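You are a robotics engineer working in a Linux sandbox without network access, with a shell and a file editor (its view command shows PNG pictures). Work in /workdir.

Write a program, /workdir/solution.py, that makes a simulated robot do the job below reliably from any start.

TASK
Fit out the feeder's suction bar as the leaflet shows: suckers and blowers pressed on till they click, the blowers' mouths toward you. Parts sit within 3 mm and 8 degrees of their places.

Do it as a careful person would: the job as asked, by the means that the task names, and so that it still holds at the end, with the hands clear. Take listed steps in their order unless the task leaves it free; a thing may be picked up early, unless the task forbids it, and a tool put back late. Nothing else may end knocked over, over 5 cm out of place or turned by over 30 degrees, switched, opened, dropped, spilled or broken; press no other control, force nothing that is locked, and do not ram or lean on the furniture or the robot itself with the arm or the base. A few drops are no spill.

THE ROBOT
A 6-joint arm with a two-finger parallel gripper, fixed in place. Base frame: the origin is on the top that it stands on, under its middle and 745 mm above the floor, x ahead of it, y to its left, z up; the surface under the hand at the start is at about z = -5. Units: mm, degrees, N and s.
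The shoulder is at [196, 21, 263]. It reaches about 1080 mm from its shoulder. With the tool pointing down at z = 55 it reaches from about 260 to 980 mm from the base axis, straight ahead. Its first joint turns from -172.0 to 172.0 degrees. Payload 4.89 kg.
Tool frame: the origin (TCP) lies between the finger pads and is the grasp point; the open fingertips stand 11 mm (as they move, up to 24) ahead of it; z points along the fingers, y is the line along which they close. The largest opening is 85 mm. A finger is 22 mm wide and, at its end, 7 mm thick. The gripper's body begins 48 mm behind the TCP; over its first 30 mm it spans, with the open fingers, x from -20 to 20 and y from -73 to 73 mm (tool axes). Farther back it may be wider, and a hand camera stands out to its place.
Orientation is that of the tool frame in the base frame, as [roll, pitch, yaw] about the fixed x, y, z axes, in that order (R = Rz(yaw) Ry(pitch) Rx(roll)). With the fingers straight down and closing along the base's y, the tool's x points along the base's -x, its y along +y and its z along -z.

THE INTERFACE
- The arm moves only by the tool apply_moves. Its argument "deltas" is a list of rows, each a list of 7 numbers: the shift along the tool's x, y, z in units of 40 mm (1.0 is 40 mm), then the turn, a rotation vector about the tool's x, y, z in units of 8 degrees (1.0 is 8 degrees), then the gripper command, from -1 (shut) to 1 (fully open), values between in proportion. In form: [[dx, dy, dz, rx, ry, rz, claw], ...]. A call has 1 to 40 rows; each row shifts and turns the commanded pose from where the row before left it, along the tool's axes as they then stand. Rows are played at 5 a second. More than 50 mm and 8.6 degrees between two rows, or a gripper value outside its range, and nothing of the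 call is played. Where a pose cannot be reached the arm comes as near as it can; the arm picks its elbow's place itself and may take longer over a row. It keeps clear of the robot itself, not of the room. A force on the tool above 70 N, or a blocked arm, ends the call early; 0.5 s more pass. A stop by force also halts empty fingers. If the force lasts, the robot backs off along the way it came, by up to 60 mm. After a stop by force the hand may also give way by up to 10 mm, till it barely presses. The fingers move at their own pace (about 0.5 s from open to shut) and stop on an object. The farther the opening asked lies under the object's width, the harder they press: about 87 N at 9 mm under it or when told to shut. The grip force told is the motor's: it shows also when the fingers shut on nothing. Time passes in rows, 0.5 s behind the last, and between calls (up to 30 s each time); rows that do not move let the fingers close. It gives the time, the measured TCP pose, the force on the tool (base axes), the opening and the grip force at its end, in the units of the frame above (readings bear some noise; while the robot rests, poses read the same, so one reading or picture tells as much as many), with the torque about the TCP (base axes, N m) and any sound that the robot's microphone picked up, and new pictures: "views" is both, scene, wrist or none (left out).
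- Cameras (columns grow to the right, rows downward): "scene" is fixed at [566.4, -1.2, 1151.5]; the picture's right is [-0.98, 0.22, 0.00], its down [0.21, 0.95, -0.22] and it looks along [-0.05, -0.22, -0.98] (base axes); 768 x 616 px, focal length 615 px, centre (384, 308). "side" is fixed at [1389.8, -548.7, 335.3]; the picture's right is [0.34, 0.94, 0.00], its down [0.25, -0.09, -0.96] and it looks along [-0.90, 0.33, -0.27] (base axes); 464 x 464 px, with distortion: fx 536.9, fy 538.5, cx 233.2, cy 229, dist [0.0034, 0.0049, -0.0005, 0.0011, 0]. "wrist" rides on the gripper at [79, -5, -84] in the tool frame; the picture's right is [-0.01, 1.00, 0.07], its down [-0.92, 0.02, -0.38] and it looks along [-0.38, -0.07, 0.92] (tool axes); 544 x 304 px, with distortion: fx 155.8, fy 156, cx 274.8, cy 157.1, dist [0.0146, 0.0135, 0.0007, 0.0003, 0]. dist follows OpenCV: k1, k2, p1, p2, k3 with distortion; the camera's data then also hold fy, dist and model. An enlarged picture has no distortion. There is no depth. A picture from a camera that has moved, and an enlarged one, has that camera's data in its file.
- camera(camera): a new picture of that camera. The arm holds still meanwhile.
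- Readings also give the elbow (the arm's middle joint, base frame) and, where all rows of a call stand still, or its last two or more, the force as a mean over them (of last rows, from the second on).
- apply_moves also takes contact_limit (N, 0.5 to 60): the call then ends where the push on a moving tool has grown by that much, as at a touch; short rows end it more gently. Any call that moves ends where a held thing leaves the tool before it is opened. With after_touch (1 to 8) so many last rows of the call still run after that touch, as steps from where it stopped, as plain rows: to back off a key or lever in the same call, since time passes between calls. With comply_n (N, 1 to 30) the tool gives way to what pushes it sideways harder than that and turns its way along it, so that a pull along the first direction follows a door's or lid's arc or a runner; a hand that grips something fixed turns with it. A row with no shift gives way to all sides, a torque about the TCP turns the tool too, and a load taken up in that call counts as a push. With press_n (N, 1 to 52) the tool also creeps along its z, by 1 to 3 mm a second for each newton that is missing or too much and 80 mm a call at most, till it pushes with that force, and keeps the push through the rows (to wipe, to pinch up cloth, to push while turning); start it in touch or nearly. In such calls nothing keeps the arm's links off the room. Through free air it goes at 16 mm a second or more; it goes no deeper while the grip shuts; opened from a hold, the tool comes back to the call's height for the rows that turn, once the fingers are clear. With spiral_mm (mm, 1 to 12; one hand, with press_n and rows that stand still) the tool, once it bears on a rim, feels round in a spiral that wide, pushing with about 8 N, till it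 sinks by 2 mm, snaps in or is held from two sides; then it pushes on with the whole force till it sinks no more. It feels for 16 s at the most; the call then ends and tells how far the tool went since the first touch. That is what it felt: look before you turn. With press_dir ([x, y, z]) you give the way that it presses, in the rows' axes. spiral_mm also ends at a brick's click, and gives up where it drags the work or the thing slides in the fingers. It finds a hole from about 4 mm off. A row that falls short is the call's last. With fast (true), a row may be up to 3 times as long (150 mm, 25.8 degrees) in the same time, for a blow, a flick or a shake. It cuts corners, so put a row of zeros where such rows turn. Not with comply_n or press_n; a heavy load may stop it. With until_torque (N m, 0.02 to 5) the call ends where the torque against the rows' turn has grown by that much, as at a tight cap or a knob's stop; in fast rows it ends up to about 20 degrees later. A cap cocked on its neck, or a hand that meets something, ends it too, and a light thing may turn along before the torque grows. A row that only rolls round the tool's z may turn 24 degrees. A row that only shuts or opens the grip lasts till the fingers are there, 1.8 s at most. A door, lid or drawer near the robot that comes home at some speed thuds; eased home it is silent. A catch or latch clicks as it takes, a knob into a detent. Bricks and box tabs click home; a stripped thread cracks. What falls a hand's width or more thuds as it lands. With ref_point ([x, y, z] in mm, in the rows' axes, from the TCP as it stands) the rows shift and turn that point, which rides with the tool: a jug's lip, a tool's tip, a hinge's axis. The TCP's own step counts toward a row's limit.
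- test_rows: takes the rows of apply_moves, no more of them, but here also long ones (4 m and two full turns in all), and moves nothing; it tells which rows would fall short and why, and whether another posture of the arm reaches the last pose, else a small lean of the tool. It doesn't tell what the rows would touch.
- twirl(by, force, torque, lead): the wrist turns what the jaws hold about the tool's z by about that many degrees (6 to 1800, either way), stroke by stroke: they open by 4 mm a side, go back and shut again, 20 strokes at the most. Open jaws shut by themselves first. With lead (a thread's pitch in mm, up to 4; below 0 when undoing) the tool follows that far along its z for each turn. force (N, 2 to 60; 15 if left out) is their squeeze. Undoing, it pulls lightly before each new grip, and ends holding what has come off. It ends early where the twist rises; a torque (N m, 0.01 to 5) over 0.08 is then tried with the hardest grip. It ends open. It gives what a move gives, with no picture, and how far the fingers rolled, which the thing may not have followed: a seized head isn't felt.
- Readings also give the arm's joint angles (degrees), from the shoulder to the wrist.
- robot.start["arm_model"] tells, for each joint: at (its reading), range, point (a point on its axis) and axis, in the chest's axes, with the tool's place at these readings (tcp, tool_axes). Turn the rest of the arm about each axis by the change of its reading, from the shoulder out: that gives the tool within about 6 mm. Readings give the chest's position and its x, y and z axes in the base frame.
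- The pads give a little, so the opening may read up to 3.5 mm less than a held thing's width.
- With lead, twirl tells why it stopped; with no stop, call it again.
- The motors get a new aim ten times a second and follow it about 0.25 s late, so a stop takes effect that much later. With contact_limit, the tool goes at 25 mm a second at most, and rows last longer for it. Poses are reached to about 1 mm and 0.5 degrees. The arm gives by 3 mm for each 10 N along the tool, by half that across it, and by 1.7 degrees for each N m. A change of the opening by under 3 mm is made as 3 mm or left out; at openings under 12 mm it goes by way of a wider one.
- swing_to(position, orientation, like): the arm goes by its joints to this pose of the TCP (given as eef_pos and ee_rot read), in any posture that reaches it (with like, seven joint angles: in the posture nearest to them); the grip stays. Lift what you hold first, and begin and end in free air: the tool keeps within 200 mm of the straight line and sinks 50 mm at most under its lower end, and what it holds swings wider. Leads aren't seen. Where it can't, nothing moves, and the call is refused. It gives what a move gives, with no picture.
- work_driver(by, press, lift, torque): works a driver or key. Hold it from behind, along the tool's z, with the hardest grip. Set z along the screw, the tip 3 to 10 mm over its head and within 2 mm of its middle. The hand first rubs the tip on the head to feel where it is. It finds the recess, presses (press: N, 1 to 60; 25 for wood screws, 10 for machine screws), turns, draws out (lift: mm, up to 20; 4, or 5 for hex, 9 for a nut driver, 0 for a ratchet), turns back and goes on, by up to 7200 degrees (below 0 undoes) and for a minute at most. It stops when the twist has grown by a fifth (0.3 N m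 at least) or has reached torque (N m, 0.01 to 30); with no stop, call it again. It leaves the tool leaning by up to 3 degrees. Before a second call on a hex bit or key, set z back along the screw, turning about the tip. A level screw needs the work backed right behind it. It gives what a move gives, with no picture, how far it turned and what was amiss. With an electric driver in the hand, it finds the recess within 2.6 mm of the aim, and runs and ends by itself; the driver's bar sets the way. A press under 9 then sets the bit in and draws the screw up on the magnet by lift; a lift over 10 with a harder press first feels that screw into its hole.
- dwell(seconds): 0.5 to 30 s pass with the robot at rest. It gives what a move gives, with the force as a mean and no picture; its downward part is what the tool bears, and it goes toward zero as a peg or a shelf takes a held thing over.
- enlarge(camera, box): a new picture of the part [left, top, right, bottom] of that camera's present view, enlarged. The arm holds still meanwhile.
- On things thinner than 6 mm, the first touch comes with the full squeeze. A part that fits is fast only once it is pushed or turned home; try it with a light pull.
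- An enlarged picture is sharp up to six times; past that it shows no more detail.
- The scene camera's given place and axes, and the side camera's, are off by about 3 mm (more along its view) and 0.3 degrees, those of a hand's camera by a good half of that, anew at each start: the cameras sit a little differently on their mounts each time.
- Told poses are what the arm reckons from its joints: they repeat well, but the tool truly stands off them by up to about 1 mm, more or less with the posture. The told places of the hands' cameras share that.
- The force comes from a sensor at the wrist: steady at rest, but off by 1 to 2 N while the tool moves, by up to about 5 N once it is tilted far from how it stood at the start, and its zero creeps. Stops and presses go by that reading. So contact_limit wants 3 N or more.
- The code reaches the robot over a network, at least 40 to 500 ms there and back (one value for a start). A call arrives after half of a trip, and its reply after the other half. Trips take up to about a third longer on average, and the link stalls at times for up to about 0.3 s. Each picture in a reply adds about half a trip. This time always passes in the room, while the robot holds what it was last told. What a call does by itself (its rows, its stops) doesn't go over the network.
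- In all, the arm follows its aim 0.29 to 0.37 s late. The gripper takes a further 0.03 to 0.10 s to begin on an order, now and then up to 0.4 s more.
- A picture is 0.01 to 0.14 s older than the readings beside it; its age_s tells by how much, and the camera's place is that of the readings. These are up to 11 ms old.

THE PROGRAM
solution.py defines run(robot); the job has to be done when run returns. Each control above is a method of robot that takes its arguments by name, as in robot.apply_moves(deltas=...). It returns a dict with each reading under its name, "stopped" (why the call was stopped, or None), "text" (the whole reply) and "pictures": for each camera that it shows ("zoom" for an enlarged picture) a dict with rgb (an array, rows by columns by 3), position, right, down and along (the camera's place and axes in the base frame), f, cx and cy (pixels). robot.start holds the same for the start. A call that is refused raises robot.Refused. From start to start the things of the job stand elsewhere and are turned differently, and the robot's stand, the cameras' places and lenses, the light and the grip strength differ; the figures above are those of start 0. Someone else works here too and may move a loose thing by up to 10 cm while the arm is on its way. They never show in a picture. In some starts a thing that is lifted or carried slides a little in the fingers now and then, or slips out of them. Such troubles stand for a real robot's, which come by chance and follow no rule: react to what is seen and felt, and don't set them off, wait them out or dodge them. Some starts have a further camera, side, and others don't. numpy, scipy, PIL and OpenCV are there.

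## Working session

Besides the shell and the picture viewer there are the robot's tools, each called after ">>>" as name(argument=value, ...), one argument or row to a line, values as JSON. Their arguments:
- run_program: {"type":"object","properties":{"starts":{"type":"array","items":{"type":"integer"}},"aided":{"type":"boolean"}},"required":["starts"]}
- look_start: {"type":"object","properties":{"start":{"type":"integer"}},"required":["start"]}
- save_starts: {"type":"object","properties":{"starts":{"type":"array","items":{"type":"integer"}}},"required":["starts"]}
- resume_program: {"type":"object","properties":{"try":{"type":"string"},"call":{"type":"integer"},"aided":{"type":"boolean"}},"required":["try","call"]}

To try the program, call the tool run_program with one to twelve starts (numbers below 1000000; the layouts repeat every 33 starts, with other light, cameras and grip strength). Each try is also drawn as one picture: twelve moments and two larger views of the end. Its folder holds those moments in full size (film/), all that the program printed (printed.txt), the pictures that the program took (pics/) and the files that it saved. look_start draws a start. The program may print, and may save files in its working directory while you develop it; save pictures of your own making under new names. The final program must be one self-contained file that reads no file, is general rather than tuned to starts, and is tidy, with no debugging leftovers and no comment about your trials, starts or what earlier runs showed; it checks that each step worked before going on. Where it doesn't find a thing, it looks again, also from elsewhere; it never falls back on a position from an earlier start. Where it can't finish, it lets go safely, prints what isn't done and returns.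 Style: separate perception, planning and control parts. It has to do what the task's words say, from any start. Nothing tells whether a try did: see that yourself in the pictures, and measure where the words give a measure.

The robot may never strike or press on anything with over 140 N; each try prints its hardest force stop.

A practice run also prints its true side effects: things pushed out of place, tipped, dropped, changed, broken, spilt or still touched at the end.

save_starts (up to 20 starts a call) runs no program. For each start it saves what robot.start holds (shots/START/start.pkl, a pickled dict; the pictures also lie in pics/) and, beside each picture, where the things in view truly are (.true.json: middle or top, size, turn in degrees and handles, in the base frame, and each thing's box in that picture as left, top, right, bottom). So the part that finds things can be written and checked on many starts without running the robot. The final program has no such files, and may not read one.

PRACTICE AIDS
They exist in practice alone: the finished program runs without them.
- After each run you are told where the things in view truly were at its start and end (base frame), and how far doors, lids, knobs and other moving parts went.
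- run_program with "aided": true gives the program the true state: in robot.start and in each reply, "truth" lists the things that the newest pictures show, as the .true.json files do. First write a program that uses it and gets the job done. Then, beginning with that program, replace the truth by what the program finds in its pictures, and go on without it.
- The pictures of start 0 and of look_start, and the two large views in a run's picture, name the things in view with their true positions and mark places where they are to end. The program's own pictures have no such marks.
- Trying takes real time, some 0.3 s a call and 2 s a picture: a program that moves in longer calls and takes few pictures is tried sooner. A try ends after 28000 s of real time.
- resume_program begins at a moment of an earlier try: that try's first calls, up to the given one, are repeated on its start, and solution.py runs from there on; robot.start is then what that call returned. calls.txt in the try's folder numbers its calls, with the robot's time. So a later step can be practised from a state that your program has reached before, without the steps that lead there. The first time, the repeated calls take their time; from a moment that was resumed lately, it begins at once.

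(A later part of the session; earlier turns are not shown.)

```bash
cd /workdir && wc -l src/* && cat src/00_head.py src/12_bar.py src/44_job.py
```

```text
   157 src/00_head.py
   248 src/12_bar.py
   115 src/14_arm.py
   230 src/20_view.py
    69 src/22_findbar.py
    99 src/24_bench.py
   178 src/26_parts.py
   218 src/30_world.py
   269 src/32_plans.py
   142 src/40_arm.py
   173 src/42_scout.py
   277 src/44_job.py
  2175 total
"""Fit out the feeder's suction bar: sleeves first, then suckers, then blowers.

The file has four parts: models (parts, bar, arm), perception, planning and control.
Lengths are in mm, angles in degrees, forces in N; poses are 4 x 4 matrices in the base frame.
"""
import itertools
from contextlib import suppress
from dataclasses import dataclass, replace
from functools import cached_property, lru_cache

import cv2
import numpy as np
from scipy import ndimage
from scipy.spatial.transform import Rotation

# ======================================================================================
# Models
# ======================================================================================

X, Y, Z = np.eye(3)


def shift(vector):
    pose = np.eye(4)
    pose[:3, 3] = vector
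    return pose


def turn(rotation_vector):
    pose = np.eye(4)
    pose[:3, :3] = cv2.Rodrigues(np.radians(np.asarray(rotation_vector, float)))[0]
    return pose


def inverse(pose):
    result = np.eye(4)
    result[:3, :3] = pose[:3, :3].T
    result[:3, 3] = -pose[:3, 3] @ pose[:3, :3]
    return result


def apply(pose, points):
    return np.asarray(points, float) @ pose[:3, :3].T + pose[:3, 3]


def unit(vectors):
    return vectors / np.maximum(np.linalg.norm(vectors, axis=-1, keepdims=True), 1e-12)


def wrap(angle):
    return (angle + 180.0) % 360.0 - 180.0


def azimuth(vector):
    return np.degrees(np.arctan2(vector[1], vector[0]))


def angle_between(a, b):
    return np.degrees(np.arccos(np.clip(unit(a) @ unit(b), -1, 1)))


def rotation_between(a, b):
    """Rotation vector, in the axes of pose a, that leads to pose b."""
    return Rotation.from_matrix(a[:3, :3].T @ b[:3, :3]).as_rotvec(degrees=True)


def is_near(a, b, limit):
    """Whether two poses differ by less than so many millimetres and degrees."""
    return max(np.linalg.norm(a[:3, 3] - b[:3, 3]), np.linalg.norm(rotation_between(a, b))) < limit


def hand_pose(position, yaw, lean=0.0):
    """Fingers down, the camera's side toward yaw; a lean above zero lifts the camera's side."""
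    return shift(position) @ turn(Z * yaw) @ turn(X * 180) @ turn(Y * lean)


def line_of_poses(start, end, step, angle_step=8.0):
    """Poses from start (left out) to end, along a straight line and about one axis."""
    way, twist = end[:3, 3] - start[:3, 3], rotation_between(start, end)
    count = int(np.ceil(max(np.linalg.norm(way) / step, np.linalg.norm(twist) / angle_step, 1)))
    return [shift(way * k / count) @ start @ turn(twist * k / count) for k in range(1, count + 1)]


def circle(centre, radius, count):
    """A level circle as a contour: rows of a point and the tangent there."""
    a = np.linspace(0, 2 * np.pi, count, endpoint=False)
    out = np.c_[np.cos(a), np.sin(a), 0 * a]
    return np.c_[np.asarray(centre, float) + radius * out, np.cross(Z, out)]


def segment(a, b, spacing):
    """A straight edge as a contour."""
    a, b = np.asarray(a, float), np.asarray(b, float)
    count = max(int(np.linalg.norm(b - a) / spacing), 1)
    t = (np.arange(count)[:, None] + 0.5) / count
    return np.c_[a + t * (b - a), np.tile(unit(b - a), (count, 1))]


def scaled(pose, scale):
    return pose @ np.diag([scale, scale, scale, 1.0])


def signed_length(excess):
    """Distance to a solid from how far a point exceeds each of its bounds; below zero inside."""
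    return np.linalg.norm(np.maximum(excess, 0), axis=-1) + np.minimum(excess.max(-1), 0)


class Box:
    """A solid between two corners, given in the axes of a pose."""

    def __init__(self, pose, corner, opposite):
        corner, opposite = np.asarray(corner, float), np.asarray(opposite, float)
        self.pose = pose @ shift((corner + opposite) / 2)
        self.half = np.abs(opposite - corner) / 2

    def distance(self, points):
        return signed_length(np.abs(apply(inverse(self.pose), points)) - self.half)

    def corners(self, grown=0.0):
        return apply(self.pose, np.array(list(itertools.product((-1, 1), repeat=3))) * (self.half + grown))

    def surface(self, spacing):
        runs = [np.linspace(-1, 1, int(np.ceil(2 * half / spacing)) + 1) for half in self.half]
        grid = np.stack(np.meshgrid(*runs), -1).reshape(-1, 3)
        return apply(self.pose, grid[np.abs(grid).max(1) == 1] * self.half)

    def hides(self, eye, points):
        to_box = inverse(self.pose)
        start = apply(to_box, eye)
        way = apply(to_box, points) - start + 1e-9
        a, b = (-self.half - start) / way, (self.half - start) / way
        enter, leave = np.minimum(a, b).max(-1), np.maximum(a, b).min(-1)
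        return (enter < leave) & (enter < 1) & (leave > 0)


class Capsule:
    """A round bar with round ends."""

    def __init__(self, start, end, radius):
        self.start, self.end, self.radius = np.asarray(start, float), np.asarray(end, float), radius

    def distance(self, points):
        way = self.end - self.start
        along = np.clip((points - self.start) @ way / (way @ way), 0, 1)
        return np.linalg.norm(points - self.start - along[..., None] * way, axis=-1) - self.radius

    def balls(self):
        """Rows of centre and radius that fill it."""
        count = int(np.linalg.norm(self.end - self.start) / self.radius * 2) + 2
        return np.c_[np.linspace(self.start, self.end, count), np.full(count, self.radius)]

    def hides(self, eye, points):
        centres = self.balls()[:, :3] - eye
        ahead = unit(points - eye) @ centres.T
        return np.any((centres ** 2).sum(1) - ahead ** 2 < self.radius ** 2, -1)


@dataclass(frozen=True)
class Seat:
    """A place on the bar: a stem with its bore, or a hole (height zero)."""
    x: float
    height: float
    radius: float
    bore: float


OUTER_STEMS = (Seat(-125, 35, 6.0, 2.4), Seat(125, 35, 6.0, 2.4))
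INNER_STEMS = (Seat(-25, 25, 4.5, 1.8), Seat(25, 25, 4.5, 1.8))
HOLES = (Seat(-75, 0, 0.0, 4.2), Seat(75, 0, 0.0, 4.2))
SEATS = OUTER_STEMS + INNER_STEMS + HOLES
BAR_HALF_LENGTH, BAR_HALF_WIDTH, BAR_HEIGHT = 150.0, 18.0, 46.0
ROUGH_BENCH_LEVEL, USUAL_SCALE = -5.0, 0.97
ROOM_BEHIND_BAR = 462.0     # the bench ends at a wall on the leaflet's side


class Bar:
    """The suction bar. Origin: the middle of its top. x points to the hose nipple, and -y is the
    label's side, which faces the leaflet's reader. All parts share the bar's scale."""

    def __init__(self, pose, scale):
        self.pose, self.scale = pose, scale
        self.frame = scaled(pose, scale)
        self.centre = pose[:3, 3]
        self.bench_level = self.centre[2] - BAR_HEIGHT * scale

    @staticmethod
    @lru_cache
    def contour():
        """The edges of the top face, the holes and the bores of the stems."""
        corners = np.array([[1, 1, 0], [-1, 1, 0], [-1, -1, 0], [1, -1, 0]]) * [BAR_HALF_LENGTH, BAR_HALF_WIDTH, 0]
        edges = [segment(corners[k - 1], corners[k], 8 if k % 2 else 3) for k in range(4)]
        return np.vstack(edges + [circle((seat.x, 0, seat.height), seat.bore, 20) for seat in SEATS])

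    @cached_property
    def boxes(self):
        """The body, the nipple, the two feet and the stems."""
        spans = [((-BAR_HALF_LENGTH, -BAR_HALF_WIDTH, -26), (BAR_HALF_LENGTH, BAR_HALF_WIDTH, 0)),
                 ((BAR_HALF_LENGTH, -8, -21), (BAR_HALF_LENGTH + 30, 8, -5))]
        for x in (-100, 100):
            spans += [((x - 14, -50, -BAR_HEIGHT), (x + 14, 50, -37)),
                      ((x - 5, -44, -37), (x + 5, 44, -33)),
                      ((x - 12, -26, -37), (x + 12, 26, -8))]
        spans += [((s.x - s.radius, -s.radius, 0), (s.x + s.radius, s.radius, s.height)) for s in SEATS if s.height]
        return [Box(self.pose, *(np.array(span, float) * self.scale)) for span in spans]

    def moved(self, way):
        return Bar(shift(way) @ self.pose, self.scale)

    def home(self, kind, seat):
        """The pose of a part that is fitted as the leaflet shows, a mouth toward the label's side."""
        return self.pose @ shift(np.array([seat.x, 0, kind.home_height]) * self.scale) @ turn(Z * -90)

    def misfit(self, part, seat):
        """How far a part on a seat has yet to go down, and by what angle it has yet to turn."""
        home = self.home(part.kind, seat)
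        angle = wrap(azimuth(home[:3, 0]) - azimuth(part.pose[:3, 0]))
        return part.pose[2, 3] - home[2, 3], angle * part.kind.has_mouth


@dataclass(frozen=True)
class Kind:
    """A kind of part: a turned shape about z, with its origin in the face that it is seated on."""
    name: str
    colour: str
    outline: tuple       # (z, radius) from the bottom up
    hollow: tuple        # (z, radius) of the empty space inside
    rims: tuple          # (z, radius) of the circles that show as edges
    grip: tuple          # (z, radius) of the band that the fingers take
    seats: tuple
    home_height: float   # of its origin over the bar's top
    lying_tilt: float    # of its axis when it lies on its side
    clicks: bool = False
    soft: bool = False
    has_mouth: bool = False

    @property
    def reversible(self):
        return not self.clicks

    @property
    def height(self):
        return self.outline[-1][0]

    @property
    def travel(self):
        """How far it goes down from meeting its seat to being home."""
        return self.seats[0].height - self.home_height - self.outline[0][0]

    @property
    def spread(self):
        """Roughly the radius that it covers on the bench."""
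        return self.grip[1] * (2 if self.has_mouth else 1)


def sleeve_kind(name, colour, radius, bore, length, seats):
    hollow = ((0, bore + 0.8), (0.8, bore), (length - 0.8, bore), (length, bore + 0.8))
    return Kind(name, colour, ((0, radius), (length, radius)), hollow,
                ((0.5, radius), (length - 0.5, radius), *hollow[1:3]), (length / 2, radius), seats, 0, 90)


def sucker_kind(name, colour, cup, neck, sleeve):
    socket = sleeve.seats[0].radius + 0.6
    return Kind(name, colour, ((0, neck), (7, neck), (14, cup), (22, cup)),
                ((0, socket), (9, socket), (9.1, 0), (14.9, 0), (15, cup - 1.5), (22, cup - 1.5)),
                ((0, socket), (0, neck), (14, cup), (22, cup), (22, cup - 1.5), (15, 1.9)),
                (18, cup), sleeve.seats, sleeve.height, np.degrees(np.arctan2(14, cup - neck)),
                clicks=True, soft=True)


BRASS_SLEEVE = sleeve_kind("long brass sleeve", "brass", 11, 6.4, 26, OUTER_STEMS)
STEEL_SLEEVE = sleeve_kind("short steel sleeve", "steel", 9, 4.9, 16, INNER_STEMS)
BLACK_SUCKER = sucker_kind("big black sucker", "black", 18, 10.5, BRASS_SLEEVE)
BLUE_SUCKER = sucker_kind("small blue sucker", "blue", 14, 9, STEEL_SLEEVE)
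BLOWER = Kind("red blower", "red", ((-14, 3.6), (-0.01, 3.6), (0, 8), (34, 8)), ((-14, 0), (34, 0)),
              ((-14, 3), (0.3, 8), (33.3, 8)), (8, 8), HOLES, 0, 90, clicks=True, has_mouth=True)
LEAFLET_ORDER = (BRASS_SLEEVE, STEEL_SLEEVE, BLACK_SUCKER, BLUE_SUCKER, BLOWER)

# The blower's fan-shaped mouth points along its x; on the bench the fan props it up a little.
MOUTH_X, MOUTH_HALF_WIDTH, MOUTH_Z, MOUTH_LIFT = (6.3, 24.0), (5.0, 11.0), (25.0, 32.0), 7.0
MOUTH_CORNERS = np.array([[(x, side * w, MOUTH_Z[k]) for side, k in ((1, 0), (1, 1), (-1, 1), (-1, 0))]
                          for x, w in zip(MOUTH_X, MOUTH_HALF_WIDTH)])


def is_inside(kind, points, skin):
    """Whether points in a part's own axes lie deeper than skin in its material."""
    x, y, z = np.moveaxis(points, -1, 0)
    radius = np.hypot(x, y)
    outer = np.minimum(*(np.interp(z + dz, *zip(*kind.outline), left=0, right=0) for dz in (-skin, skin)))
    inner = np.maximum(*(np.interp(z + dz, *zip(*kind.hollow)) for dz in (-skin, skin)))
    inside = (radius < outer - skin) & (radius >= inner)
    if kind.has_mouth:
        inside |= ((x > 0) & (x < MOUTH_X[1] - skin) & (z > MOUTH_Z[0] + skin) & (z < MOUTH_Z[1] - skin)
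                   & (np.abs(y) < np.interp(x, MOUTH_X, MOUTH_HALF_WIDTH) - skin))
    return inside


@lru_cache
def creases(kind):
    """All sharp edges of a part, as a contour."""
    edges = [circle((0, 0, z), r, int(4 * r) + 4) for z, r in kind.rims]
    if kind.has_mouth:
        root, tip = MOUTH_CORNERS
        edges += [segment(a, tip[k], 1.5) for k in range(4) for a in (root[k], tip[k - 1])]
    return np.vstack(edges)


def visible_contour(kind, eye):
    """The edges and outlines of a part that are seen from a point in its own axes."""
    edges = [creases(kind)]
    for (z0, r0), (z1, r1) in zip(kind.outline, kind.outline[1:]):
        grazing = (r0 + (r1 - r0) / (z1 - z0) * (eye[2] - z0)) / max(np.hypot(*eye[:2]), 1e-6)
        if z1 - z0 > 1 and abs(grazing) < 1:
            for a in np.arctan2(eye[1], eye[0]) + np.arccos(grazing) * np.array([-1, 1]):
                out = np.array([np.cos(a), np.sin(a), 0])
                edges.append(segment(out * r0 + Z * z0, out * r1 + Z * z1, 1.5))
    contour = np.vstack(edges)
    sight = contour[:, None, :3] + unit(eye - contour[:, None, :3]) * np.geomspace(0.7, 45, 24)[:, None]
    return contour[~is_inside(kind, sight, 0.15).any(1)]


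@lru_cache
def convex_pieces(kind):
    """Point sets whose hulls together make up a part."""
    rings = [circle((0, 0, z), r, 20)[:, :3] for z, r in kind.outline]
    pieces = [np.vstack(pair) for pair in zip(rings, rings[1:])]
    return pieces + [MOUTH_CORNERS.reshape(-1, 3)] * kind.has_mouth


def resting_pose(kind, rotation):
    """A part that is turned so and touches a level top, its grip band over the origin."""
    pose = rotation @ shift(-Z * kind.grip[0])
    return shift(-Z * apply(pose, np.vstack(convex_pieces(kind)))[:, 2].min()) @ pose


@lru_cache
def resting_poses(kind):
    """The steady ways in which a part can rest."""
    turns = [turn(Y * kind.lying_tilt)]
    if kind.has_mouth:
        turns = [turns[0] @ turn(Z * side * (90 + MOUTH_LIFT)) for side in (1, -1)]
    else:
        turns.insert(0, np.eye(4))
    if not kind.reversible:
        turns.append(turn(Y * 180))
    return [resting_pose(kind, rotation) for rotation in turns]


class Part:
    """A part of some kind at a pose."""

    def __init__(self, kind, pose, scale):
        self.kind, self.pose, self.scale = kind, pose, scale
        self.frame = scaled(pose, scale)
        self.axis = pose[:3, 2]
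        self.grip_point = apply(self.frame, Z * kind.grip[0])
        self.middle = apply(self.frame, Z * kind.height / 2)
        self.top = apply(self.frame, Z * kind.height)
        self.width = 2 * kind.grip[1] * scale

    @classmethod
    def resting(cls, kind, rest, spot, yaw, scale):
        return cls(kind, scaled(scaled(shift(spot) @ turn(Z * yaw), scale) @ rest, 1 / scale), scale)

    def at(self, pose):
< truncated lines 379-393 >
...):
        return apply(self.frame, np.vstack(convex_pieces(self.kind)))

    def contour_from(self, eye):
        return visible_contour(self.kind, apply(inverse(self.pose), eye) / self.scale)

    def mouth_distance(self, points):
        x, y, z = np.moveaxis(apply(inverse(self.pose), points) / self.scale, -1, 0)
        excess = np.stack([np.maximum(MOUTH_X[0] - x, x - MOUTH_X[1]), np.maximum(MOUTH_Z[0] - z, z - MOUTH_Z[1]),
                           np.abs(y) - np.interp(x, MOUTH_X, MOUTH_HALF_WIDTH)], -1)
        return self.scale * signed_length(excess)

    def distance(self, points):
        local = apply(inverse(self.pose), points) / self.scale
        radius, z = np.hypot(local[..., 0], local[..., 1]), local[..., 2]
        nearest = self.mouth_distance(points) if self.kind.has_mouth else np.inf
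        for (z0, r0), (z1, r1) in zip(self.kind.outline, self.kind.outline[1:]):
            excess = np.stack([radius - max(r0, r1), np.maximum(z0 - z, z - z1)], -1)
            nearest = np.minimum(nearest, self.scale * signed_length(excess))
        return nearest

    def hides(self, eye, points):
        way = unit(points - eye)
        reach = np.minimum(way @ (self.middle - eye), np.linalg.norm(points - eye, axis=-1) - 12)
        return np.any([self.distance(eye + way * (reach + d)[..., None]) < 1 for d in (-12, -6, 0, 6, 11)], 0)


class Fitter:
    """Does the handling, one checked step at a time."""
    MOST_STEPS, MOST_REPEATS = 50, 7     # for the two parts of one kind, and of one and the same setback

    def __init__(self, arm, scout):
        self.arm, self.scout, self.world = arm, scout, arm.world
        self.pressed = set()     # (kind, seat) of the parts that clicked or bore the hardest press
        self.misses = 0          # of the seat, with the present load

    def fit(self, kind):
        """Fit both parts of a kind. Each round does what the state of the work calls for."""
        setbacks = []
        for _ in range(self.MOST_STEPS):
            try:
                unfinished = [seat for seat in kind.seats if self.fault(kind, seat)]
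                begun = [seat for seat in unfinished if (kind, seat) in self.world.seated]
                if self.arm.load:
                    self._deliver(kind)
                elif begun:
                    self._finish(kind, begun[0])
                elif unfinished:
                    self._fetch(kind)
                else:
                    return
            except Setback as setback:
                print(f"{kind.name}: {setback}")
                setbacks.append(str(setback))
                if setbacks.count(str(setback)) == self.MOST_REPEATS:
                    break
        raise Setback(f"gave up on the {kind.name}s")

    def review(self, kind):
        """Look at the fitted parts of a kind from a new side, and put right what later work has disturbed."""
        for seat in kind.seats:
            part = self.scout.inspect(kind, seat, from_here=False)
            log('review', kind.colour, part and 'height %.1f angle %.1f' % self.world.bar.misfit(part, seat), err(part))  #DEV
            if part is None or self.world.bar.misfit(part, seat)[0] > HEIGHT_TOLERANCE:
                self.pressed.discard((kind, seat))
        self.fit(kind)

    def fault(self, kind, seat):
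        """What is still to be done for a part, or None."""
        part = self.world.seated.get((kind, seat))
        if part is None:
            return "put on"
        height, angle = self.world.bar.misfit(part, seat)
        is_pressed = (kind, seat) in self.pressed
        if abs(angle) > MOUTH_TOLERANCE * (2 if is_pressed else 1):
            return "turned"
        if (kind.clicks or height > HEIGHT_TOLERANCE) and not is_pressed:
            return "pressed home"
        return None

    def _fetch(self, kind):
        """Take up a part of this kind, or a neighbour that is in its way."""
        arm, world = self.arm, self.world
        if not any(part.kind is kind for part in world.loose):
            self.scout.take_stock([kind])
        grasp = None
        for _ in range(5):
            grasp = grasp or choose_grasp(world, kind, arm.pose)
            if grasp is None:
                for part in [part for part in world.loose if part.kind is kind]:
                    self.scout.forget(part)
                raise Setback("none is in sight and within reach")
            log('fetch', grasp.part.kind.colour, grasp.part.middle, 'tilt %.0f' % grasp.part.tilt, desc(grasp.pose, world.bar), 'w %.0f' % grasp.width)  #DEV
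            arm.travel(grasp.hover, grasp.opening)
            planned, grasp = grasp, grasp.moved_to(self.scout.look_again(grasp.part))
            if grasp is None or grasp_cost(world, grasp) == np.inf:
                grasp = None
            elif is_near(planned.pose, grasp.pose, 8):
                return self._grasp(grasp)
        raise Setback("no grasp stayed valid")

    def _grasp(self, grasp):
        arm, world = self.arm, self.world
        lift = plan_lift(world, grasp)[1]
        if not is_near(arm.pose, grasp.hover, 12):
            arm.travel(grasp.hover, grasp.opening)
        arm.line(grasp.pose @ shift(-Z * (HOVER - 15)))
        if arm.line(grasp.pose, 4, contact_limit=LIGHT_TOUCH):
            arm.settle(grasp.pose)
        elif arm.distance_to(grasp.pose) < 3:
            log('   touched early by', arm.position - grasp.pose[:3, 3])  #DEV
            arm.nudge(Z)
        else:
            log('   touched early by', arm.position - grasp.pose[:3, 3])  #DEV
            arm.line(grasp.hover)
            raise Setback("the fingers met something on the way in")
        astray = apply(inverse(arm.pose), grasp.pose[:3, 3]) * (1, 0, 1)
        load = Load(grasp.load.part.moved(astray), grasp.width)
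        arm.set_opening(grasp.width - SQUEEZE)
        log('   grip %.1f of %.1f, %.0f N' % (arm.opening, grasp.width, arm.grip_force), arm.force)  #DEV
        if not arm.feels(load):
            arm.set_opening(grasp.opening)
            arm.withdraw()
            raise Setback("the fingers did not get hold of it")
        arm.load, self.misses = load, 0
        world.loose.remove(grasp.part)
        arm.follow(lift)

    def _deliver(self, kind):
        """Bring the load on a seat if it is due and can go there, or else set it down in the open."""
        arm, world = self.arm, self.world
        if not arm.feels(arm.load):
            return self._note_loss()
        due = arm.load.part.kind is kind and self.misses < 3
        self.misses += 1
        placement = (due and plan_seating(world, arm.load, arm.pose)[1]) or plan_set_down(world, arm.load, arm.pose)[1]
        if placement is None:
            raise Setback("there is no place for what the hand holds")
        log('deliver', placement.seat.x if placement.seat else 'BENCH', desc(placement.pose, world.bar), 'descent %.1f' % placement.descent)  #DEV
        arm.travel(shift(Z * placement.descent) @ placement.pose)
        if placement.seat:
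            self._put_on(placement)
        else:
            self._set_down(placement)

    def _note_loss(self):
        """The load is gone. It may have fallen on its seat; otherwise it will be sought on the bench."""
        arm, kind = self.arm, self.arm.load.part.kind
        arm.load = None
        print(f"a {kind.name} slipped out of the fingers")
        for seat in self.world.free_seats(kind):
            if np.linalg.norm((self.world.bar.home(kind, seat)[:3, 3] - fingertip_edge(arm.pose))[:2]) < 30:
                self.scout.inspect(kind, seat)
        self.scout.take_stock([kind])

    def _aim(self, placement):
        """The hand's goal for a placement, corrected by how the load and the seat appear together."""
        arm, world = self.arm, self.world
        target = placement.pose @ arm.load.part.pose
        for _ in range(3):
            offset = self.scout.look_at_load(placement.seat)
            previous, placement = placement, replace(placement, pose=target @ inverse(arm.load.part.pose))
            log('   aim: bar', offset @ world.bar.pose[:3, :3], 'hand', apply(inverse(previous.pose), placement.pose[:3, 3]), rotation_between(previous.pose, placement.pose))  #DEV
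            if is_near(previous.pose, placement.pose, 2.5):
                return shift(offset) @ placement.pose
            if placement_cost(world, arm.load, placement) == np.inf:
                break
            arm.line(shift(Z * placement.descent) @ placement.pose)
        raise Setback("it has shifted in the fingers")

    def _put_on(self, placement):
        arm, seat, kind = self.arm, placement.seat, self.arm.load.part.kind
        goal, clicks = self._aim(placement), arm.clicks
        meeting = shift(Z * (placement.descent - STAND_OFF)) @ goal

        def is_engaged():
            log('   depth %.1f' % (meeting[2, 3] - arm.position[2]), 'side', (arm.position - goal[:3, 3])[:2], 'F', arm.force, 'grip %.1f %.0f' % (arm.opening, arm.grip_force))  #DEV
            return meeting[2, 3] - arm.position[2] > LEAST_ENGAGEMENT - 1.5

        if arm.line(shift(Z * 3) @ meeting, 5, contact_limit=LIGHT_TOUCH):
            arm.settle(shift(Z * 3) @ meeting)
        if arm.feels(arm.load):
            arm.line(goal, 2, contact_limit=FIRM_TOUCH)
        if arm.feels(arm.load) and not is_engaged() and arm.distance_to(meeting) < 4:
            log('   spiral')  #DEV
            arm.follow([], rest=3, press_n=FIRM_TOUCH, press_dir=(-arm.pose[2, :3]).tolist(), spiral_mm=3)
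        if not is_engaged():
            arm.line(shift(Z * STAND_OFF) @ meeting, 8)
            raise Setback("it did not go on its seat")
        self._let_go(placement.opening)
        if arm.clicks > clicks:
            self.pressed.add((kind, seat))
        self._check(kind, seat)

    def _set_down(self, placement):
        arm = self.arm
        arm.line(placement.pose, 4, contact_limit=LIGHT_TOUCH)
        part = arm.load.part.at(arm.pose @ arm.load.part.pose)
        self._let_go(placement.opening)
        self.world.loose.append(part)
        self.scout.look_again(part)

    def _let_go(self, opening):
        self.arm.set_opening(opening)
        self.arm.load = None
        self.arm.withdraw()

    def _check(self, kind, seat):
        if self.scout.inspect(kind, seat) is None:
            self.pressed.discard((kind, seat))
            raise Setback("it does not show on its seat")
        log('   seated: height %.1f angle %.1f' % self.world.bar.misfit(self.world.seated[kind, seat], seat), err(self.world.seated[kind, seat]))  #DEV

    def _finish(self, kind, seat):
        part, fault = self.world.seated[kind, seat], self.fault(kind, seat)
        if fault == "turned":
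            self._twist(part, self.world.bar.misfit(part, seat)[1])
        elif self._press(part, seat):
            self.pressed.add((kind, seat))
        self._check(kind, seat)
        if self.fault(kind, seat) == fault:
            raise Setback(f"it is not yet fully {fault}")

    def _come_in(self, stroke, short):
        """Bring the hand to just short of a stroke's first pose."""
        if stroke is None:
            raise Setback("there is no room for the hand at its seat")
        self.arm.travel(stroke.poses[0] @ shift(-Z * HOVER), stroke.opening)
        goal = shift(Z * short) @ stroke.poses[0]
        if not self.arm.line(goal, 5, contact_limit=LIGHT_TOUCH):
            self.arm.withdraw()
            raise Setback("the fingers met something over its seat")
        self.arm.settle(goal)

    def _twist(self, part, angle):
        arm = self.arm
        stroke = plan_twist(self.world, part, angle, arm.pose)
        log('twist %.0f' % angle, stroke and desc(stroke.poses[0], self.world.bar))  #DEV
        self._come_in(stroke, 0)
        arm.set_opening(part.width - SQUEEZE)
        arm.follow(stroke.poses[1:], contact_limit=2 * FIRM_TOUCH)
        log('   twisted, grip %.1f' % arm.opening, arm.force, arm.stopped)  #DEV
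        self._let_go(stroke.opening)

    def _press(self, part, seat):
        """Press a part down with the fingertips, harder step by step and without any push sideways.

        Returns whether it clicked, or bore the whole force and is as low as it should be.
        """
        arm, kind = self.arm, part.kind
        opening = 0 if kind.has_mouth else max(part.width - 11, 2 * kind.seats[0].radius + 3)
        stroke = plan_press(self.world, part.top, opening, arm.pose, part)
        log('press', stroke and desc(stroke.poses[0], self.world.bar))  #DEV
        self._come_in(stroke, 5)
        above, zero, clicks = arm.pose, arm.rest(), arm.clicks
        hardest, push, sunk = HARDEST_PRESS if kind.clicks else 2 * FIRM_TOUCH, np.zeros(3), np.zeros(3)
        arm.nudge(-Z * (kind.travel + 7), 2, contact_limit=LIGHT_TOUCH)
        _z = arm.position[2]  #DEV
        for _ in range(25):
            step = np.r_[push[:2] / SIDEWAYS_STIFFNESS, -1.8]
            if arm.clicks > clicks or push[2] > hardest or not arm.nudge(step, rest=2):
                break
            push, sunk = arm.force - zero, sunk + step
        log('   pressed', push, 'touch at %.1f, end %.1f' % (_z - above[2, 3] + 5, arm.position[2] - above[2, 3] + 5), 'side', (arm.position - above[:3, 3])[:2])  #DEV
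        height, _ = self.world.bar.misfit(part.moved(fingertip_edge(arm.pose) - part.top), seat)
        log('   felt height %.1f' % height)  #DEV
        arm.nudge(-sunk, 5)
        arm.line(above @ shift(-Z * (HOVER - 5)), 12)
        return arm.clicks > clicks or (push[2] > hardest and height < HEIGHT_TOLERANCE)

    def leave(self):
        """Put down whatever is still held, and take the hand away from the work."""
        arm, world = self.arm, self.world
        if arm.load:
            placement = plan_set_down(world, arm.load, arm.pose)[1]
            with suppress(Setback):
                if placement:
                    arm.travel(shift(Z * placement.descent) @ placement.pose)
            arm.nudge(Z * (world.bar.bench_level - arm.position[2]), 4, contact_limit=LIGHT_TOUCH)
            self._let_go(arm.load.width + 8)
        clear = viewpoint(world, arm.position * (1, 1, 0) + Z * max(arm.position[2], 250),
                          azimuth(arm.pose[:3, 1]) + 90, arm.asked_opening)
        if clear is not None:
            arm.travel(clear)


def run(robot):
    arm = Arm(robot)
    scout = Scout(arm, Cameras(robot, arm))
    fitter = Fitter(arm, scout)
    try:
        scout.survey()
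        for kind in LEAFLET_ORDER:
            fitter.fit(kind)
        for kind in LEAFLET_ORDER:
            if kind.clicks:
                fitter.review(kind)
    except Setback as setback:
        print(f"stopping: {setback}")
    with suppress(Setback):
        fitter.leave()
    undone = [f"a {kind.name} is not {fitter.fault(kind, seat)}"
              for kind in LEAFLET_ORDER for seat in kind.seats if fitter.fault(kind, seat)]
    print("not done: " + "; ".join(undone) if undone else "the suction bar is fitted out")
```

```bash
cd /workdir && cat src/40_arm.py src/32_plans.py
```

```text
# ======================================================================================
# Control
# ======================================================================================

TRAVEL_OPENING = 30.0
SQUEEZE = 6.0            # the fingers are asked to shut this far under a part's width
LIGHT_TOUCH, FIRM_TOUCH, HARDEST_PRESS = 5.0, 10.0, 58.0
SIDEWAYS_STIFFNESS = 6.0
HEIGHT_TOLERANCE, MOUTH_TOLERANCE = 1.6, 3.0


class Setback(Exception):
    """A step did not work out."""


class Arm:
    """Moves the hand and keeps the latest readings."""
    SHIFT_UNIT, TURN_UNIT, MOST_ROWS = 40.0, 8.0, 40

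    def __init__(self, robot):
        self.robot = robot
        self.asked_opening = FULL_OPENING
        self.load = None
        self.clicks = 0
        self._read(robot.start)
        picture = robot.start["pictures"]["wrist"]
        camera = shift(picture["position"])
        camera[:3, :3] = View(picture).axes
        self.world = World(Kinematics(robot.start), Hand(inverse(self.pose) @ camera))

    def _read(self, reply):
        self.pose = shift(reply["eef_pos"])
        self.pose[:3, :3] = Rotation.from_euler("xyz", reply["ee_rot"], degrees=True).as_matrix()
        self.position = self.pose[:3, 3]
        self.joints = np.array(reply["joint angles"], float)[Kinematics.MOVING]
        self.force = np.array(reply.get("mean force", reply["wrist_force"]), float)
        self.opening, self.grip_force, self.stopped = reply["opening"], reply["gripper_force"], reply["stopped"]
        sounds = [line for line in reply["text"].splitlines() if line.startswith("heard")]
        self.clicks += any(word in line for line in sounds for word in ("snap", "click"))
        NOW[0] = reply['t']  #DEV
        if sounds or (self.stopped and 'as much as' not in self.stopped): log('   !!', sounds, (self.stopped or '')[:90])  #DEV

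    def follow(self, poses, rest=0, **options):
        """Go through these poses, then rest for some rows. Returns whether nothing stopped the arm."""
        rows = [np.r_[apply(inverse(a), b[:3, 3]) / self.SHIFT_UNIT, rotation_between(a, b) / self.TURN_UNIT]
                for a, b in zip([self.pose] + poses, poses)] + [np.zeros(6)] * rest
        rows = np.c_[rows, np.full(len(rows), 2 * self.asked_opening / FULL_OPENING - 1)].tolist()
        for first in range(0, len(rows), self.MOST_ROWS):
            try:
                self._read(self.robot.apply_moves(deltas=rows[first:first + self.MOST_ROWS], **options))
            except self.robot.Refused as refusal:
                raise Setback(f"a move was refused: {refusal}") from refusal
            if self.stopped:
                return False
        return True

    def line(self, goal, step=20.0, **options):
        return self.follow(line_of_poses(self.pose, goal, step), **options)

    def nudge(self, way, step=20.0, **options):
        return self.line(shift(way) @ self.pose, step, **options)

    def withdraw(self):
        self.line(self.pose @ shift(-Z * HOVER), 12)

    def distance_to(self, pose):
        return np.linalg.norm(pose[:3, 3] - self.position)

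    def settle(self, goal):
        """Take out what the joints' friction leaves between the hand and a nearby goal."""
        for _ in range(3):
            if self.distance_to(goal) < 0.3 or not self.line(goal, contact_limit=LIGHT_TOUCH):
                return

    def travel(self, goal, opening=None):
        """Go to a pose by a way that is clear, an empty hand taking on some opening meanwhile."""
        if opening is not None:
            self.asked_opening = float(opening)
        held, span = (self.load.part, self.load.width) if self.load else (None, self.asked_opening)
        poses = route(self.world, self.pose, self.joints, goal, span, held)
        if poses is None:
            dump(self, goal=goal, span=span)  #DEV
            raise Setback("there is no clear way for the arm")
        passed = [self.pose] + poses
        if not self.follow(poses):
            reason = self.stopped
            if self.load is None or self.feels(self.load):
                self.line(passed[max(np.argmin([self.distance_to(pose) for pose in passed]) - 2, 0)])
            raise Setback(reason)
        if self.distance_to(goal) > 5:
            raise Setback("the arm fell short of its goal")

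    def rest(self):
        """Stand still for a moment; returns the mean force."""
        self.follow([], rest=3)
        return self.force

    def set_opening(self, opening):
        self.asked_opening = float(np.clip(opening, 0, FULL_OPENING))
        self.follow([], rest=3)

    def feels(self, load):
        """Whether the fingers press on something that can be this load. Rubber gives way to them."""
        return self.grip_force > 1.5 and (load.part.kind.soft or abs(self.opening - load.width) < 4)


class Cameras:
    """Takes pictures and applies the corrections found for the cameras' places."""

    def __init__(self, robot, arm):
        self.robot, self.arm, self.world = robot, arm, arm.world
        self.offsets = {"scene": np.zeros(3), "wrist": np.zeros(3)}
        self.bench_tints = {}

    def _view(self, camera, picture):
        blockers = Hand.blockers(self.arm.pose, self.arm.opening)
        if camera == "scene":
            blockers += self.world.kinematics.links(self.arm.joints)
            blockers.append(Capsule(apply(self.arm.pose, -Z * 120), apply(self.arm.pose, self.world.hand.eye), 50))
        return View(picture, self.offsets[camera], blockers, self.bench_tints.get(camera))

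    def _geometry(self, camera):
        """The camera as it stands now, without a new picture."""
        picture = dict(self.robot.start["pictures"][camera])
        if camera == "wrist":
            pose = self.arm.pose @ self.world.hand.camera_pose
            picture.update(zip(("right", "down", "along", "position"), pose[:3].T))
        return self._view(camera, picture)

    def look(self, camera):
        return self._view(camera, self.robot.camera(camera=camera)["pictures"][camera])

    def zoom(self, camera, point, radius):
        """An enlarged view that takes in a radius around a point, as far as the camera sees it."""
        view = self._geometry(camera)
        half = view.size * np.clip(radius * view.pixels_per_mm(point) / view.size.min(), 0.5 / 7, 0.5)
        middle = np.clip(view.project(point) + 0.5, half, view.size - half)
        reply = self.robot.enlarge(camera=camera, box=np.r_[middle - half, middle + half].tolist())
        TRUTH[:] = reply.get('truth') or []  #DEV
        return self._view(camera, reply["pictures"]["zoom"])


HOVER = 55.0             # the hand comes in and leaves along its fingers by this much
LIFT = 45.0              # a part goes straight up from the bench, and down to it, by this much
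STAND_OFF = 25.0         # a part waits so far over its seat that the camera sees both
LEAST_ENGAGEMENT = 5.0
LEANS = (0, -10, 10, -20, 20, -30, 30, -37, 40, 46, 52, 58)


@dataclass
class Load:
    """What the hand holds."""
    part: Part           # in tool axes
    width: float         # between the pads


@dataclass
class Grasp:
    part: Part
    pose: np.ndarray     # of the hand
    width: float
    opening: float       # on the way in
    flipped: bool = False

    @property
    def hover(self):
        return self.pose @ shift(-Z * HOVER)

    @cached_property
    def load(self):
        """Flipped, a part with two like ends has the other one as its top."""
        part = self.part.turned(self.part.pose[:3, 0] * 180 * self.flipped)
        return Load(part.at(inverse(self.pose) @ part.pose), self.width)

    def moved_to(self, part):
        """The same grasp of a part that was seen anew, or None if that rests in another way."""
        if part.pose[2, :3] @ self.part.pose[2, :3] < 0.99:
            return None
        yaw = 0.0 if abs(part.axis[2]) > 0.9 else wrap(azimuth(part.axis) - azimuth(self.part.axis))
        swapped = part.kind.reversible and abs(yaw) > 90
        motion = shift(part.grip_point) @ turn(Z * (yaw + 180 * swapped)) @ shift(-self.part.grip_point)
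        return Grasp(part, motion @ self.pose, self.width, self.opening, self.flipped != swapped)


@dataclass
class Placement:
    pose: np.ndarray     # of the hand when it lets go
    opening: float       # to let go
    descent: float       # length of the straight way down to it
    seat: Seat = None    # none on the bench


@dataclass
class Stroke:
    """Work on a part that is on the bar: the hand comes in to the first pose and leaves from the last."""
    poses: list
    opening: float


def pad_contact(held):
    """The length of a part's widest band that lies between the pads."""
    z = np.arange(0.25, held.kind.height, 0.5)
    band = apply(held.frame, z[np.interp(z, *zip(*held.kind.outline)) >= held.kind.grip[1], None] * Z)
    return 0.5 * np.sum((np.abs(band[:, 0]) < FINGER_HALF_WIDTH - 1.5) & (band[:, 2] < FINGER_REACH - 0.5))


def mouth_gap(hand, load, opening):
    """How near the fingers come to the mouth of a blower that they take by its body."""
    if not load.part.kind.has_mouth or load.width > load.part.width:
        return np.inf
    fingers = np.vstack([hand.balls(load.width), hand.balls(opening)])[:, :3]
    way_in = Z * np.array([0, 1.7, 3.4, 10])[:, None, None]
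    return load.part.mouth_distance(fingers[fingers[:, 2] > -20] - way_in).min()


def fingertip_edge(pose):
    """The middle of the lower edge of the fingertips."""
    return min(apply(pose, [(side * FINGER_HALF_WIDTH, 0, FINGER_REACH) for side in (1, -1)]), key=lambda p: p[2])


def hand_on(point, yaw, lean, floor, side=0.0, depth=8.0):
    """The hand with a point so deep between its fingertips, but no lower than a floor allows."""
    pose = hand_pose(point, yaw, lean) @ shift((side, 0, depth - FINGER_REACH))
    return shift(Z * max(floor + (1.3 if lean else 2.5) - fingertip_edge(pose)[2], 0)) @ pose


def holds_on_standing(part, bar):
    """Rows of cost, hand pose, width and whether the part counts as flipped."""
    ahead = azimuth((part if part.kind.has_mouth else bar).pose[:3, 0])
    for yaw, lean in itertools.product(range(0, 360, 15), LEANS):
        for side, depth in ((0, 9), (5, 9), (-5, 9), (0, 2)):
            yield (abs(lean - 40 * (part.axis[2] < 0)) + 2 * abs(side) + 9 - depth,
                   hand_on(part.grip_point, ahead + yaw, lean, bar.bench_level, side, depth), part.width, False)


def holds_on_lying(part, bar):
    """A blower is best taken from mouth to back, since the hand can then lean far toward its top."""
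    if part.kind.has_mouth:
        span = (MOUTH_X[1] + 1) * part.scale + part.width / 2
        head = apply(part.frame, Z * np.mean(MOUTH_Z)) + unit(part.pose[:3, 0] * (1, 1, 0)) * (span - part.width) / 2
        holds = [(0, head, span, False), (20, part.grip_point, part.width, False)]
    else:
        holds = [(abs(along), part.grip_point + part.axis * along, part.width, along < 0)
                 for along in (1, 5, -1, -5)[:4 if part.kind.reversible else 1]]
    for (cost, point, width, flipped), yaw, lean in itertools.product(holds, (0, 180), LEANS):
        yield cost + 0.2 * abs(lean), hand_on(point, azimuth(part.axis) + yaw, lean, bar.bench_level), width, flipped


def holds_endwise(part, bar):
    """A lying part taken by its two ends. That only serves to bring it into the open."""
    low, high = part.kind.outline[0][0], part.kind.height
    length = np.ptp(part.points @ unit(part.axis * (1, 1, 0)))
    for yaw, lean, side in itertools.product((90, -90), LEANS, (0, 5, -5)):
        pose = hand_on(apply(part.frame, Z * (low + high) / 2), azimuth(part.axis) + yaw, lean, bar.bench_level, side)
        yield 40 + abs(lean) + abs(side), pose, length, False


def plan_lift(world, grasp):
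    """The cost and the poses of taking a grasped part away, straight up or else back along the fingers."""
    up = raised(grasp.pose, (8, 25, LIFT))
    back = up[:1] + backed_off(up[0], (18, 36, HOVER))
    return cheapest([(0, up), (5, back)],
                    lambda poses: 0.3 * world.tightness(poses, grasp.width, grasp.load.part, grasp.part))


def grasp_cost(world, grasp):
    if pad_contact(grasp.load.part) < 5 or mouth_gap(world.hand, grasp.load, grasp.opening) < 1.2:
        return np.inf
    cost = world.tightness(backed_off(grasp.pose, (0, 12, 30, HOVER)), grasp.opening, ignore=grasp.part)
    if cost < np.inf:
        eye = apply(grasp.hover, world.hand.eye)
        hidden = np.any([thing.hides(eye, grasp.part.points) for thing in world.near(grasp.part, 80)], 0)
        cost += 40 * np.mean(hidden) + plan_lift(world, grasp)[0]
    return cost


def placement_cost(world, load, placement):
    pose = placement.pose
    cost = world.tightness(backed_off(pose, (0, 15, HOVER)), placement.opening)
    if cost < np.inf:
        cost += 0.3 * world.tightness(raised(pose, (placement.descent / 2, placement.descent)), load.width)
        neighbours = [part for (_, seat), part in world.seated.items() if seat != placement.seat]
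        if gap(neighbours, np.c_[apply(pose, load.part.points), np.ones(len(load.part.points))]) < 0:
            return np.inf
    return cost


def seat_candidates(world, load, seat):
    """Ways to bring a load down on a seat. What stays short of home slides or is pressed down."""
    kind, bar = load.part.kind, world.bar
    home, travel = bar.home(kind, seat), kind.travel * bar.scale
    hand = home @ inverse(load.part.pose)
    lean = angle_between(hand[:3, 2], -Z)
    least, most = max(bar.centre[2] + 1.5 - fingertip_edge(hand)[2], 0), travel - LEAST_ENGAGEMENT
    if least > most or lean > 68 or apply(hand, world.hand.eye)[2] < bar.centre[2] + seat.height + 10:
        return
    square = azimuth(bar.pose[:3, 0]) - azimuth(hand[:3, 1])
    spins = [(square + spin, 30 * kind.has_mouth) for spin in range(0, 360, 15)] + [(0, 0)] * kind.has_mouth
    for (spin, twisting), short in itertools.product(spins, {least, min(least + 8, most), most}):
        pose = shift(Z * short) @ home @ turn(Z * spin) @ inverse(load.part.pose)
        for spare, more in ((9, 0), (3.5, 6)):
            yield (0.6 * lean + 4 * short + twisting + more,
                   Placement(pose, load.width + spare, travel - short + STAND_OFF, seat))


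def plan_seating(world, load, start=None):
    """The cost and the best way of bringing a load on a free seat."""
    return cheapest([(cost + effort(world, start, placement.pose), placement)
                     for seat in world.free_seats(load.part.kind)
                     for cost, placement in seat_candidates(world, load, seat)],
                    lambda placement: placement_cost(world, load, placement))


def restful_leans(held):
    """Costs and leans of the hand at which a held part is near to resting, the right way up if possible."""
    def miss(rest, lean):
        up, wanted = (hand_pose(0 * Z, 0, lean) @ held.pose)[2, :3], rest[2, :3]
        if held.kind.has_mouth:
            return angle_between(up, wanted)
        return abs(angle_between(np.abs(up) if held.kind.reversible else up, Z) - angle_between(wanted, Z))

    for rest in resting_poses(held.kind):
        lean = min(range(-38, 60, 2), key=lambda lean: miss(rest, lean) + 0.1 * abs(lean))
        if miss(rest, lean) < (3 if abs(rest[2, 2]) > 0.9 else 30):
            yield angle_between(rest[:3, 2], Z) + 2 * miss(rest, lean), lean


def plan_set_down(world, load, start=None):
    """The cost and the best way of putting a load on the bench where it is easy to take again."""
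    def further_cost(placement):
        part, cost = load.part.at(placement.pose @ load.part.pose), 0.0
        if abs(part.axis[2]) < 0.9:
            retake = hand_on(part.top, azimuth(-part.axis), LEANS[-1], world.bar.bench_level)
            cost = world.tightness(backed_off(retake, (0, HOVER + 25)) + raised(retake, [LIFT]), 40)
        return cost if cost == np.inf else cost + placement_cost(world, load, placement)

    candidates = []
    for (unrest, lean), (crowding, spot) in itertools.product(restful_leans(load.part), world.open_spots()):
        for yaw in range(0, 360, 30):
            pose = hand_pose(spot, yaw, lean) @ shift(-load.part.middle)
            lowest = min(apply(pose, load.part.points)[:, 2].min(), fingertip_edge(pose)[2] - 1.3)
            pose = shift(Z * (spot[2] - lowest)) @ pose
            candidates.append((unrest + crowding + effort(world, start, pose), Placement(pose, load.width + 8, LIFT)))
    return cheapest(candidates, further_cost, 15)


def plan_grasp(world, part, start, for_seat):
    """The best grasp of a part to bring it either on a seat or into the open, or None."""
    onward_costs = {}

    def further_cost(grasp):
        held = grasp.load.part
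        key = (round(grasp.width), *np.round(held.middle), *np.round(held.axis * 20))
        cost = grasp_cost(world, grasp) if onward_costs.get(key, 0) < np.inf else np.inf
        if cost < np.inf and key not in onward_costs:
            onward_costs[key] = (plan_seating if for_seat else plan_set_down)(world, grasp.load)[0]
        return cost + onward_costs.get(key, 0)

    if abs(part.axis[2]) > 0.9:
        holds = holds_on_standing(part, world.bar)
    else:
        holds = [*holds_on_lying(part, world.bar), *(() if for_seat else holds_endwise(part, world.bar))]
    return cheapest([(cost + more + effort(world, start, pose), Grasp(part, pose, width, width + spare, flipped))
                     for cost, pose, width, flipped in holds for spare, more in ((12, 0), (5, 8))], further_cost)[1]


def choose_grasp(world, kind, start):
    """A grasp that brings a part of this kind on a seat, or at least into the open, or that takes
    a neighbour out of its way. None if there is no such grasp."""
    parts = sorted((part for part in world.loose if part.kind is kind), key=lambda part: part.distance(start[:3, 3]))
    neighbours = [other for part in parts for other in world.loose
                  if other.kind is not kind and other.distance(part.middle) < 50]
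    options = [(part, True) for part in parts] + [(part, False) for part in parts + neighbours]
    return next(filter(None, (plan_grasp(world, part, start, for_seat) for part, for_seat in options)), None)


def best_stroke(world, part, start, candidates):
    def further_cost(stroke):
        poses = stroke.poses + [pose for end in {0, len(stroke.poses) - 1}
                                for pose in backed_off(stroke.poses[end], (20, HOVER))]
        cost = world.tightness(poses, stroke.opening, ignore=part)
        if cost < np.inf and np.ptp([world.kinematics.joints(pose)[-1] for pose in poses]) > 200:
            return np.inf
        return cost

    return cheapest([(cost + effort(world, start, stroke.poses[0]), stroke) for cost, stroke in candidates],
                    further_cost)[1]


def plan_twist(world, part, angle, start):
    """A stroke that turns a blower in its hole by an angle, or by a share of it where room is short."""
    candidates, opening = [], part.width + 7
    for yaw, lean in itertools.product((0, 180), LEANS):
        grip = hand_on(part.top - Z * 6, azimuth(part.pose[:3, 0]) + yaw, lean, -np.inf)
        if mouth_gap(world.hand, Grasp(part, grip, part.width, opening).load, opening) > 0.4:
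            for share in (1, 0.5, 0.25):
                angles = np.linspace(0, angle * share, int(abs(angle) * share / 7) + 2)
                arc = [shift(part.middle) @ turn(Z * a) @ shift(-part.middle) @ grip for a in angles]
                candidates.append((abs(lean) + 200 * (1 - share), Stroke(arc, opening)))
    return best_stroke(world, part, start, candidates)


def plan_press(world, point, opening, start, part=None):
    """A stroke that sets the fingertips, or their lower edge if the hand has to lean, on a point."""
    along_bar = azimuth(world.bar.pose[:3, 0])
    return best_stroke(world, part, start, [
        (2 * abs(lean), Stroke([hand_pose(point, along_bar + yaw, lean)
                                @ shift((FINGER_HALF_WIDTH * np.sign(lean), 0, -FINGER_REACH))], opening))
        for yaw in range(0, 360, 15) for lean in range(-30, 31, 6)])
```

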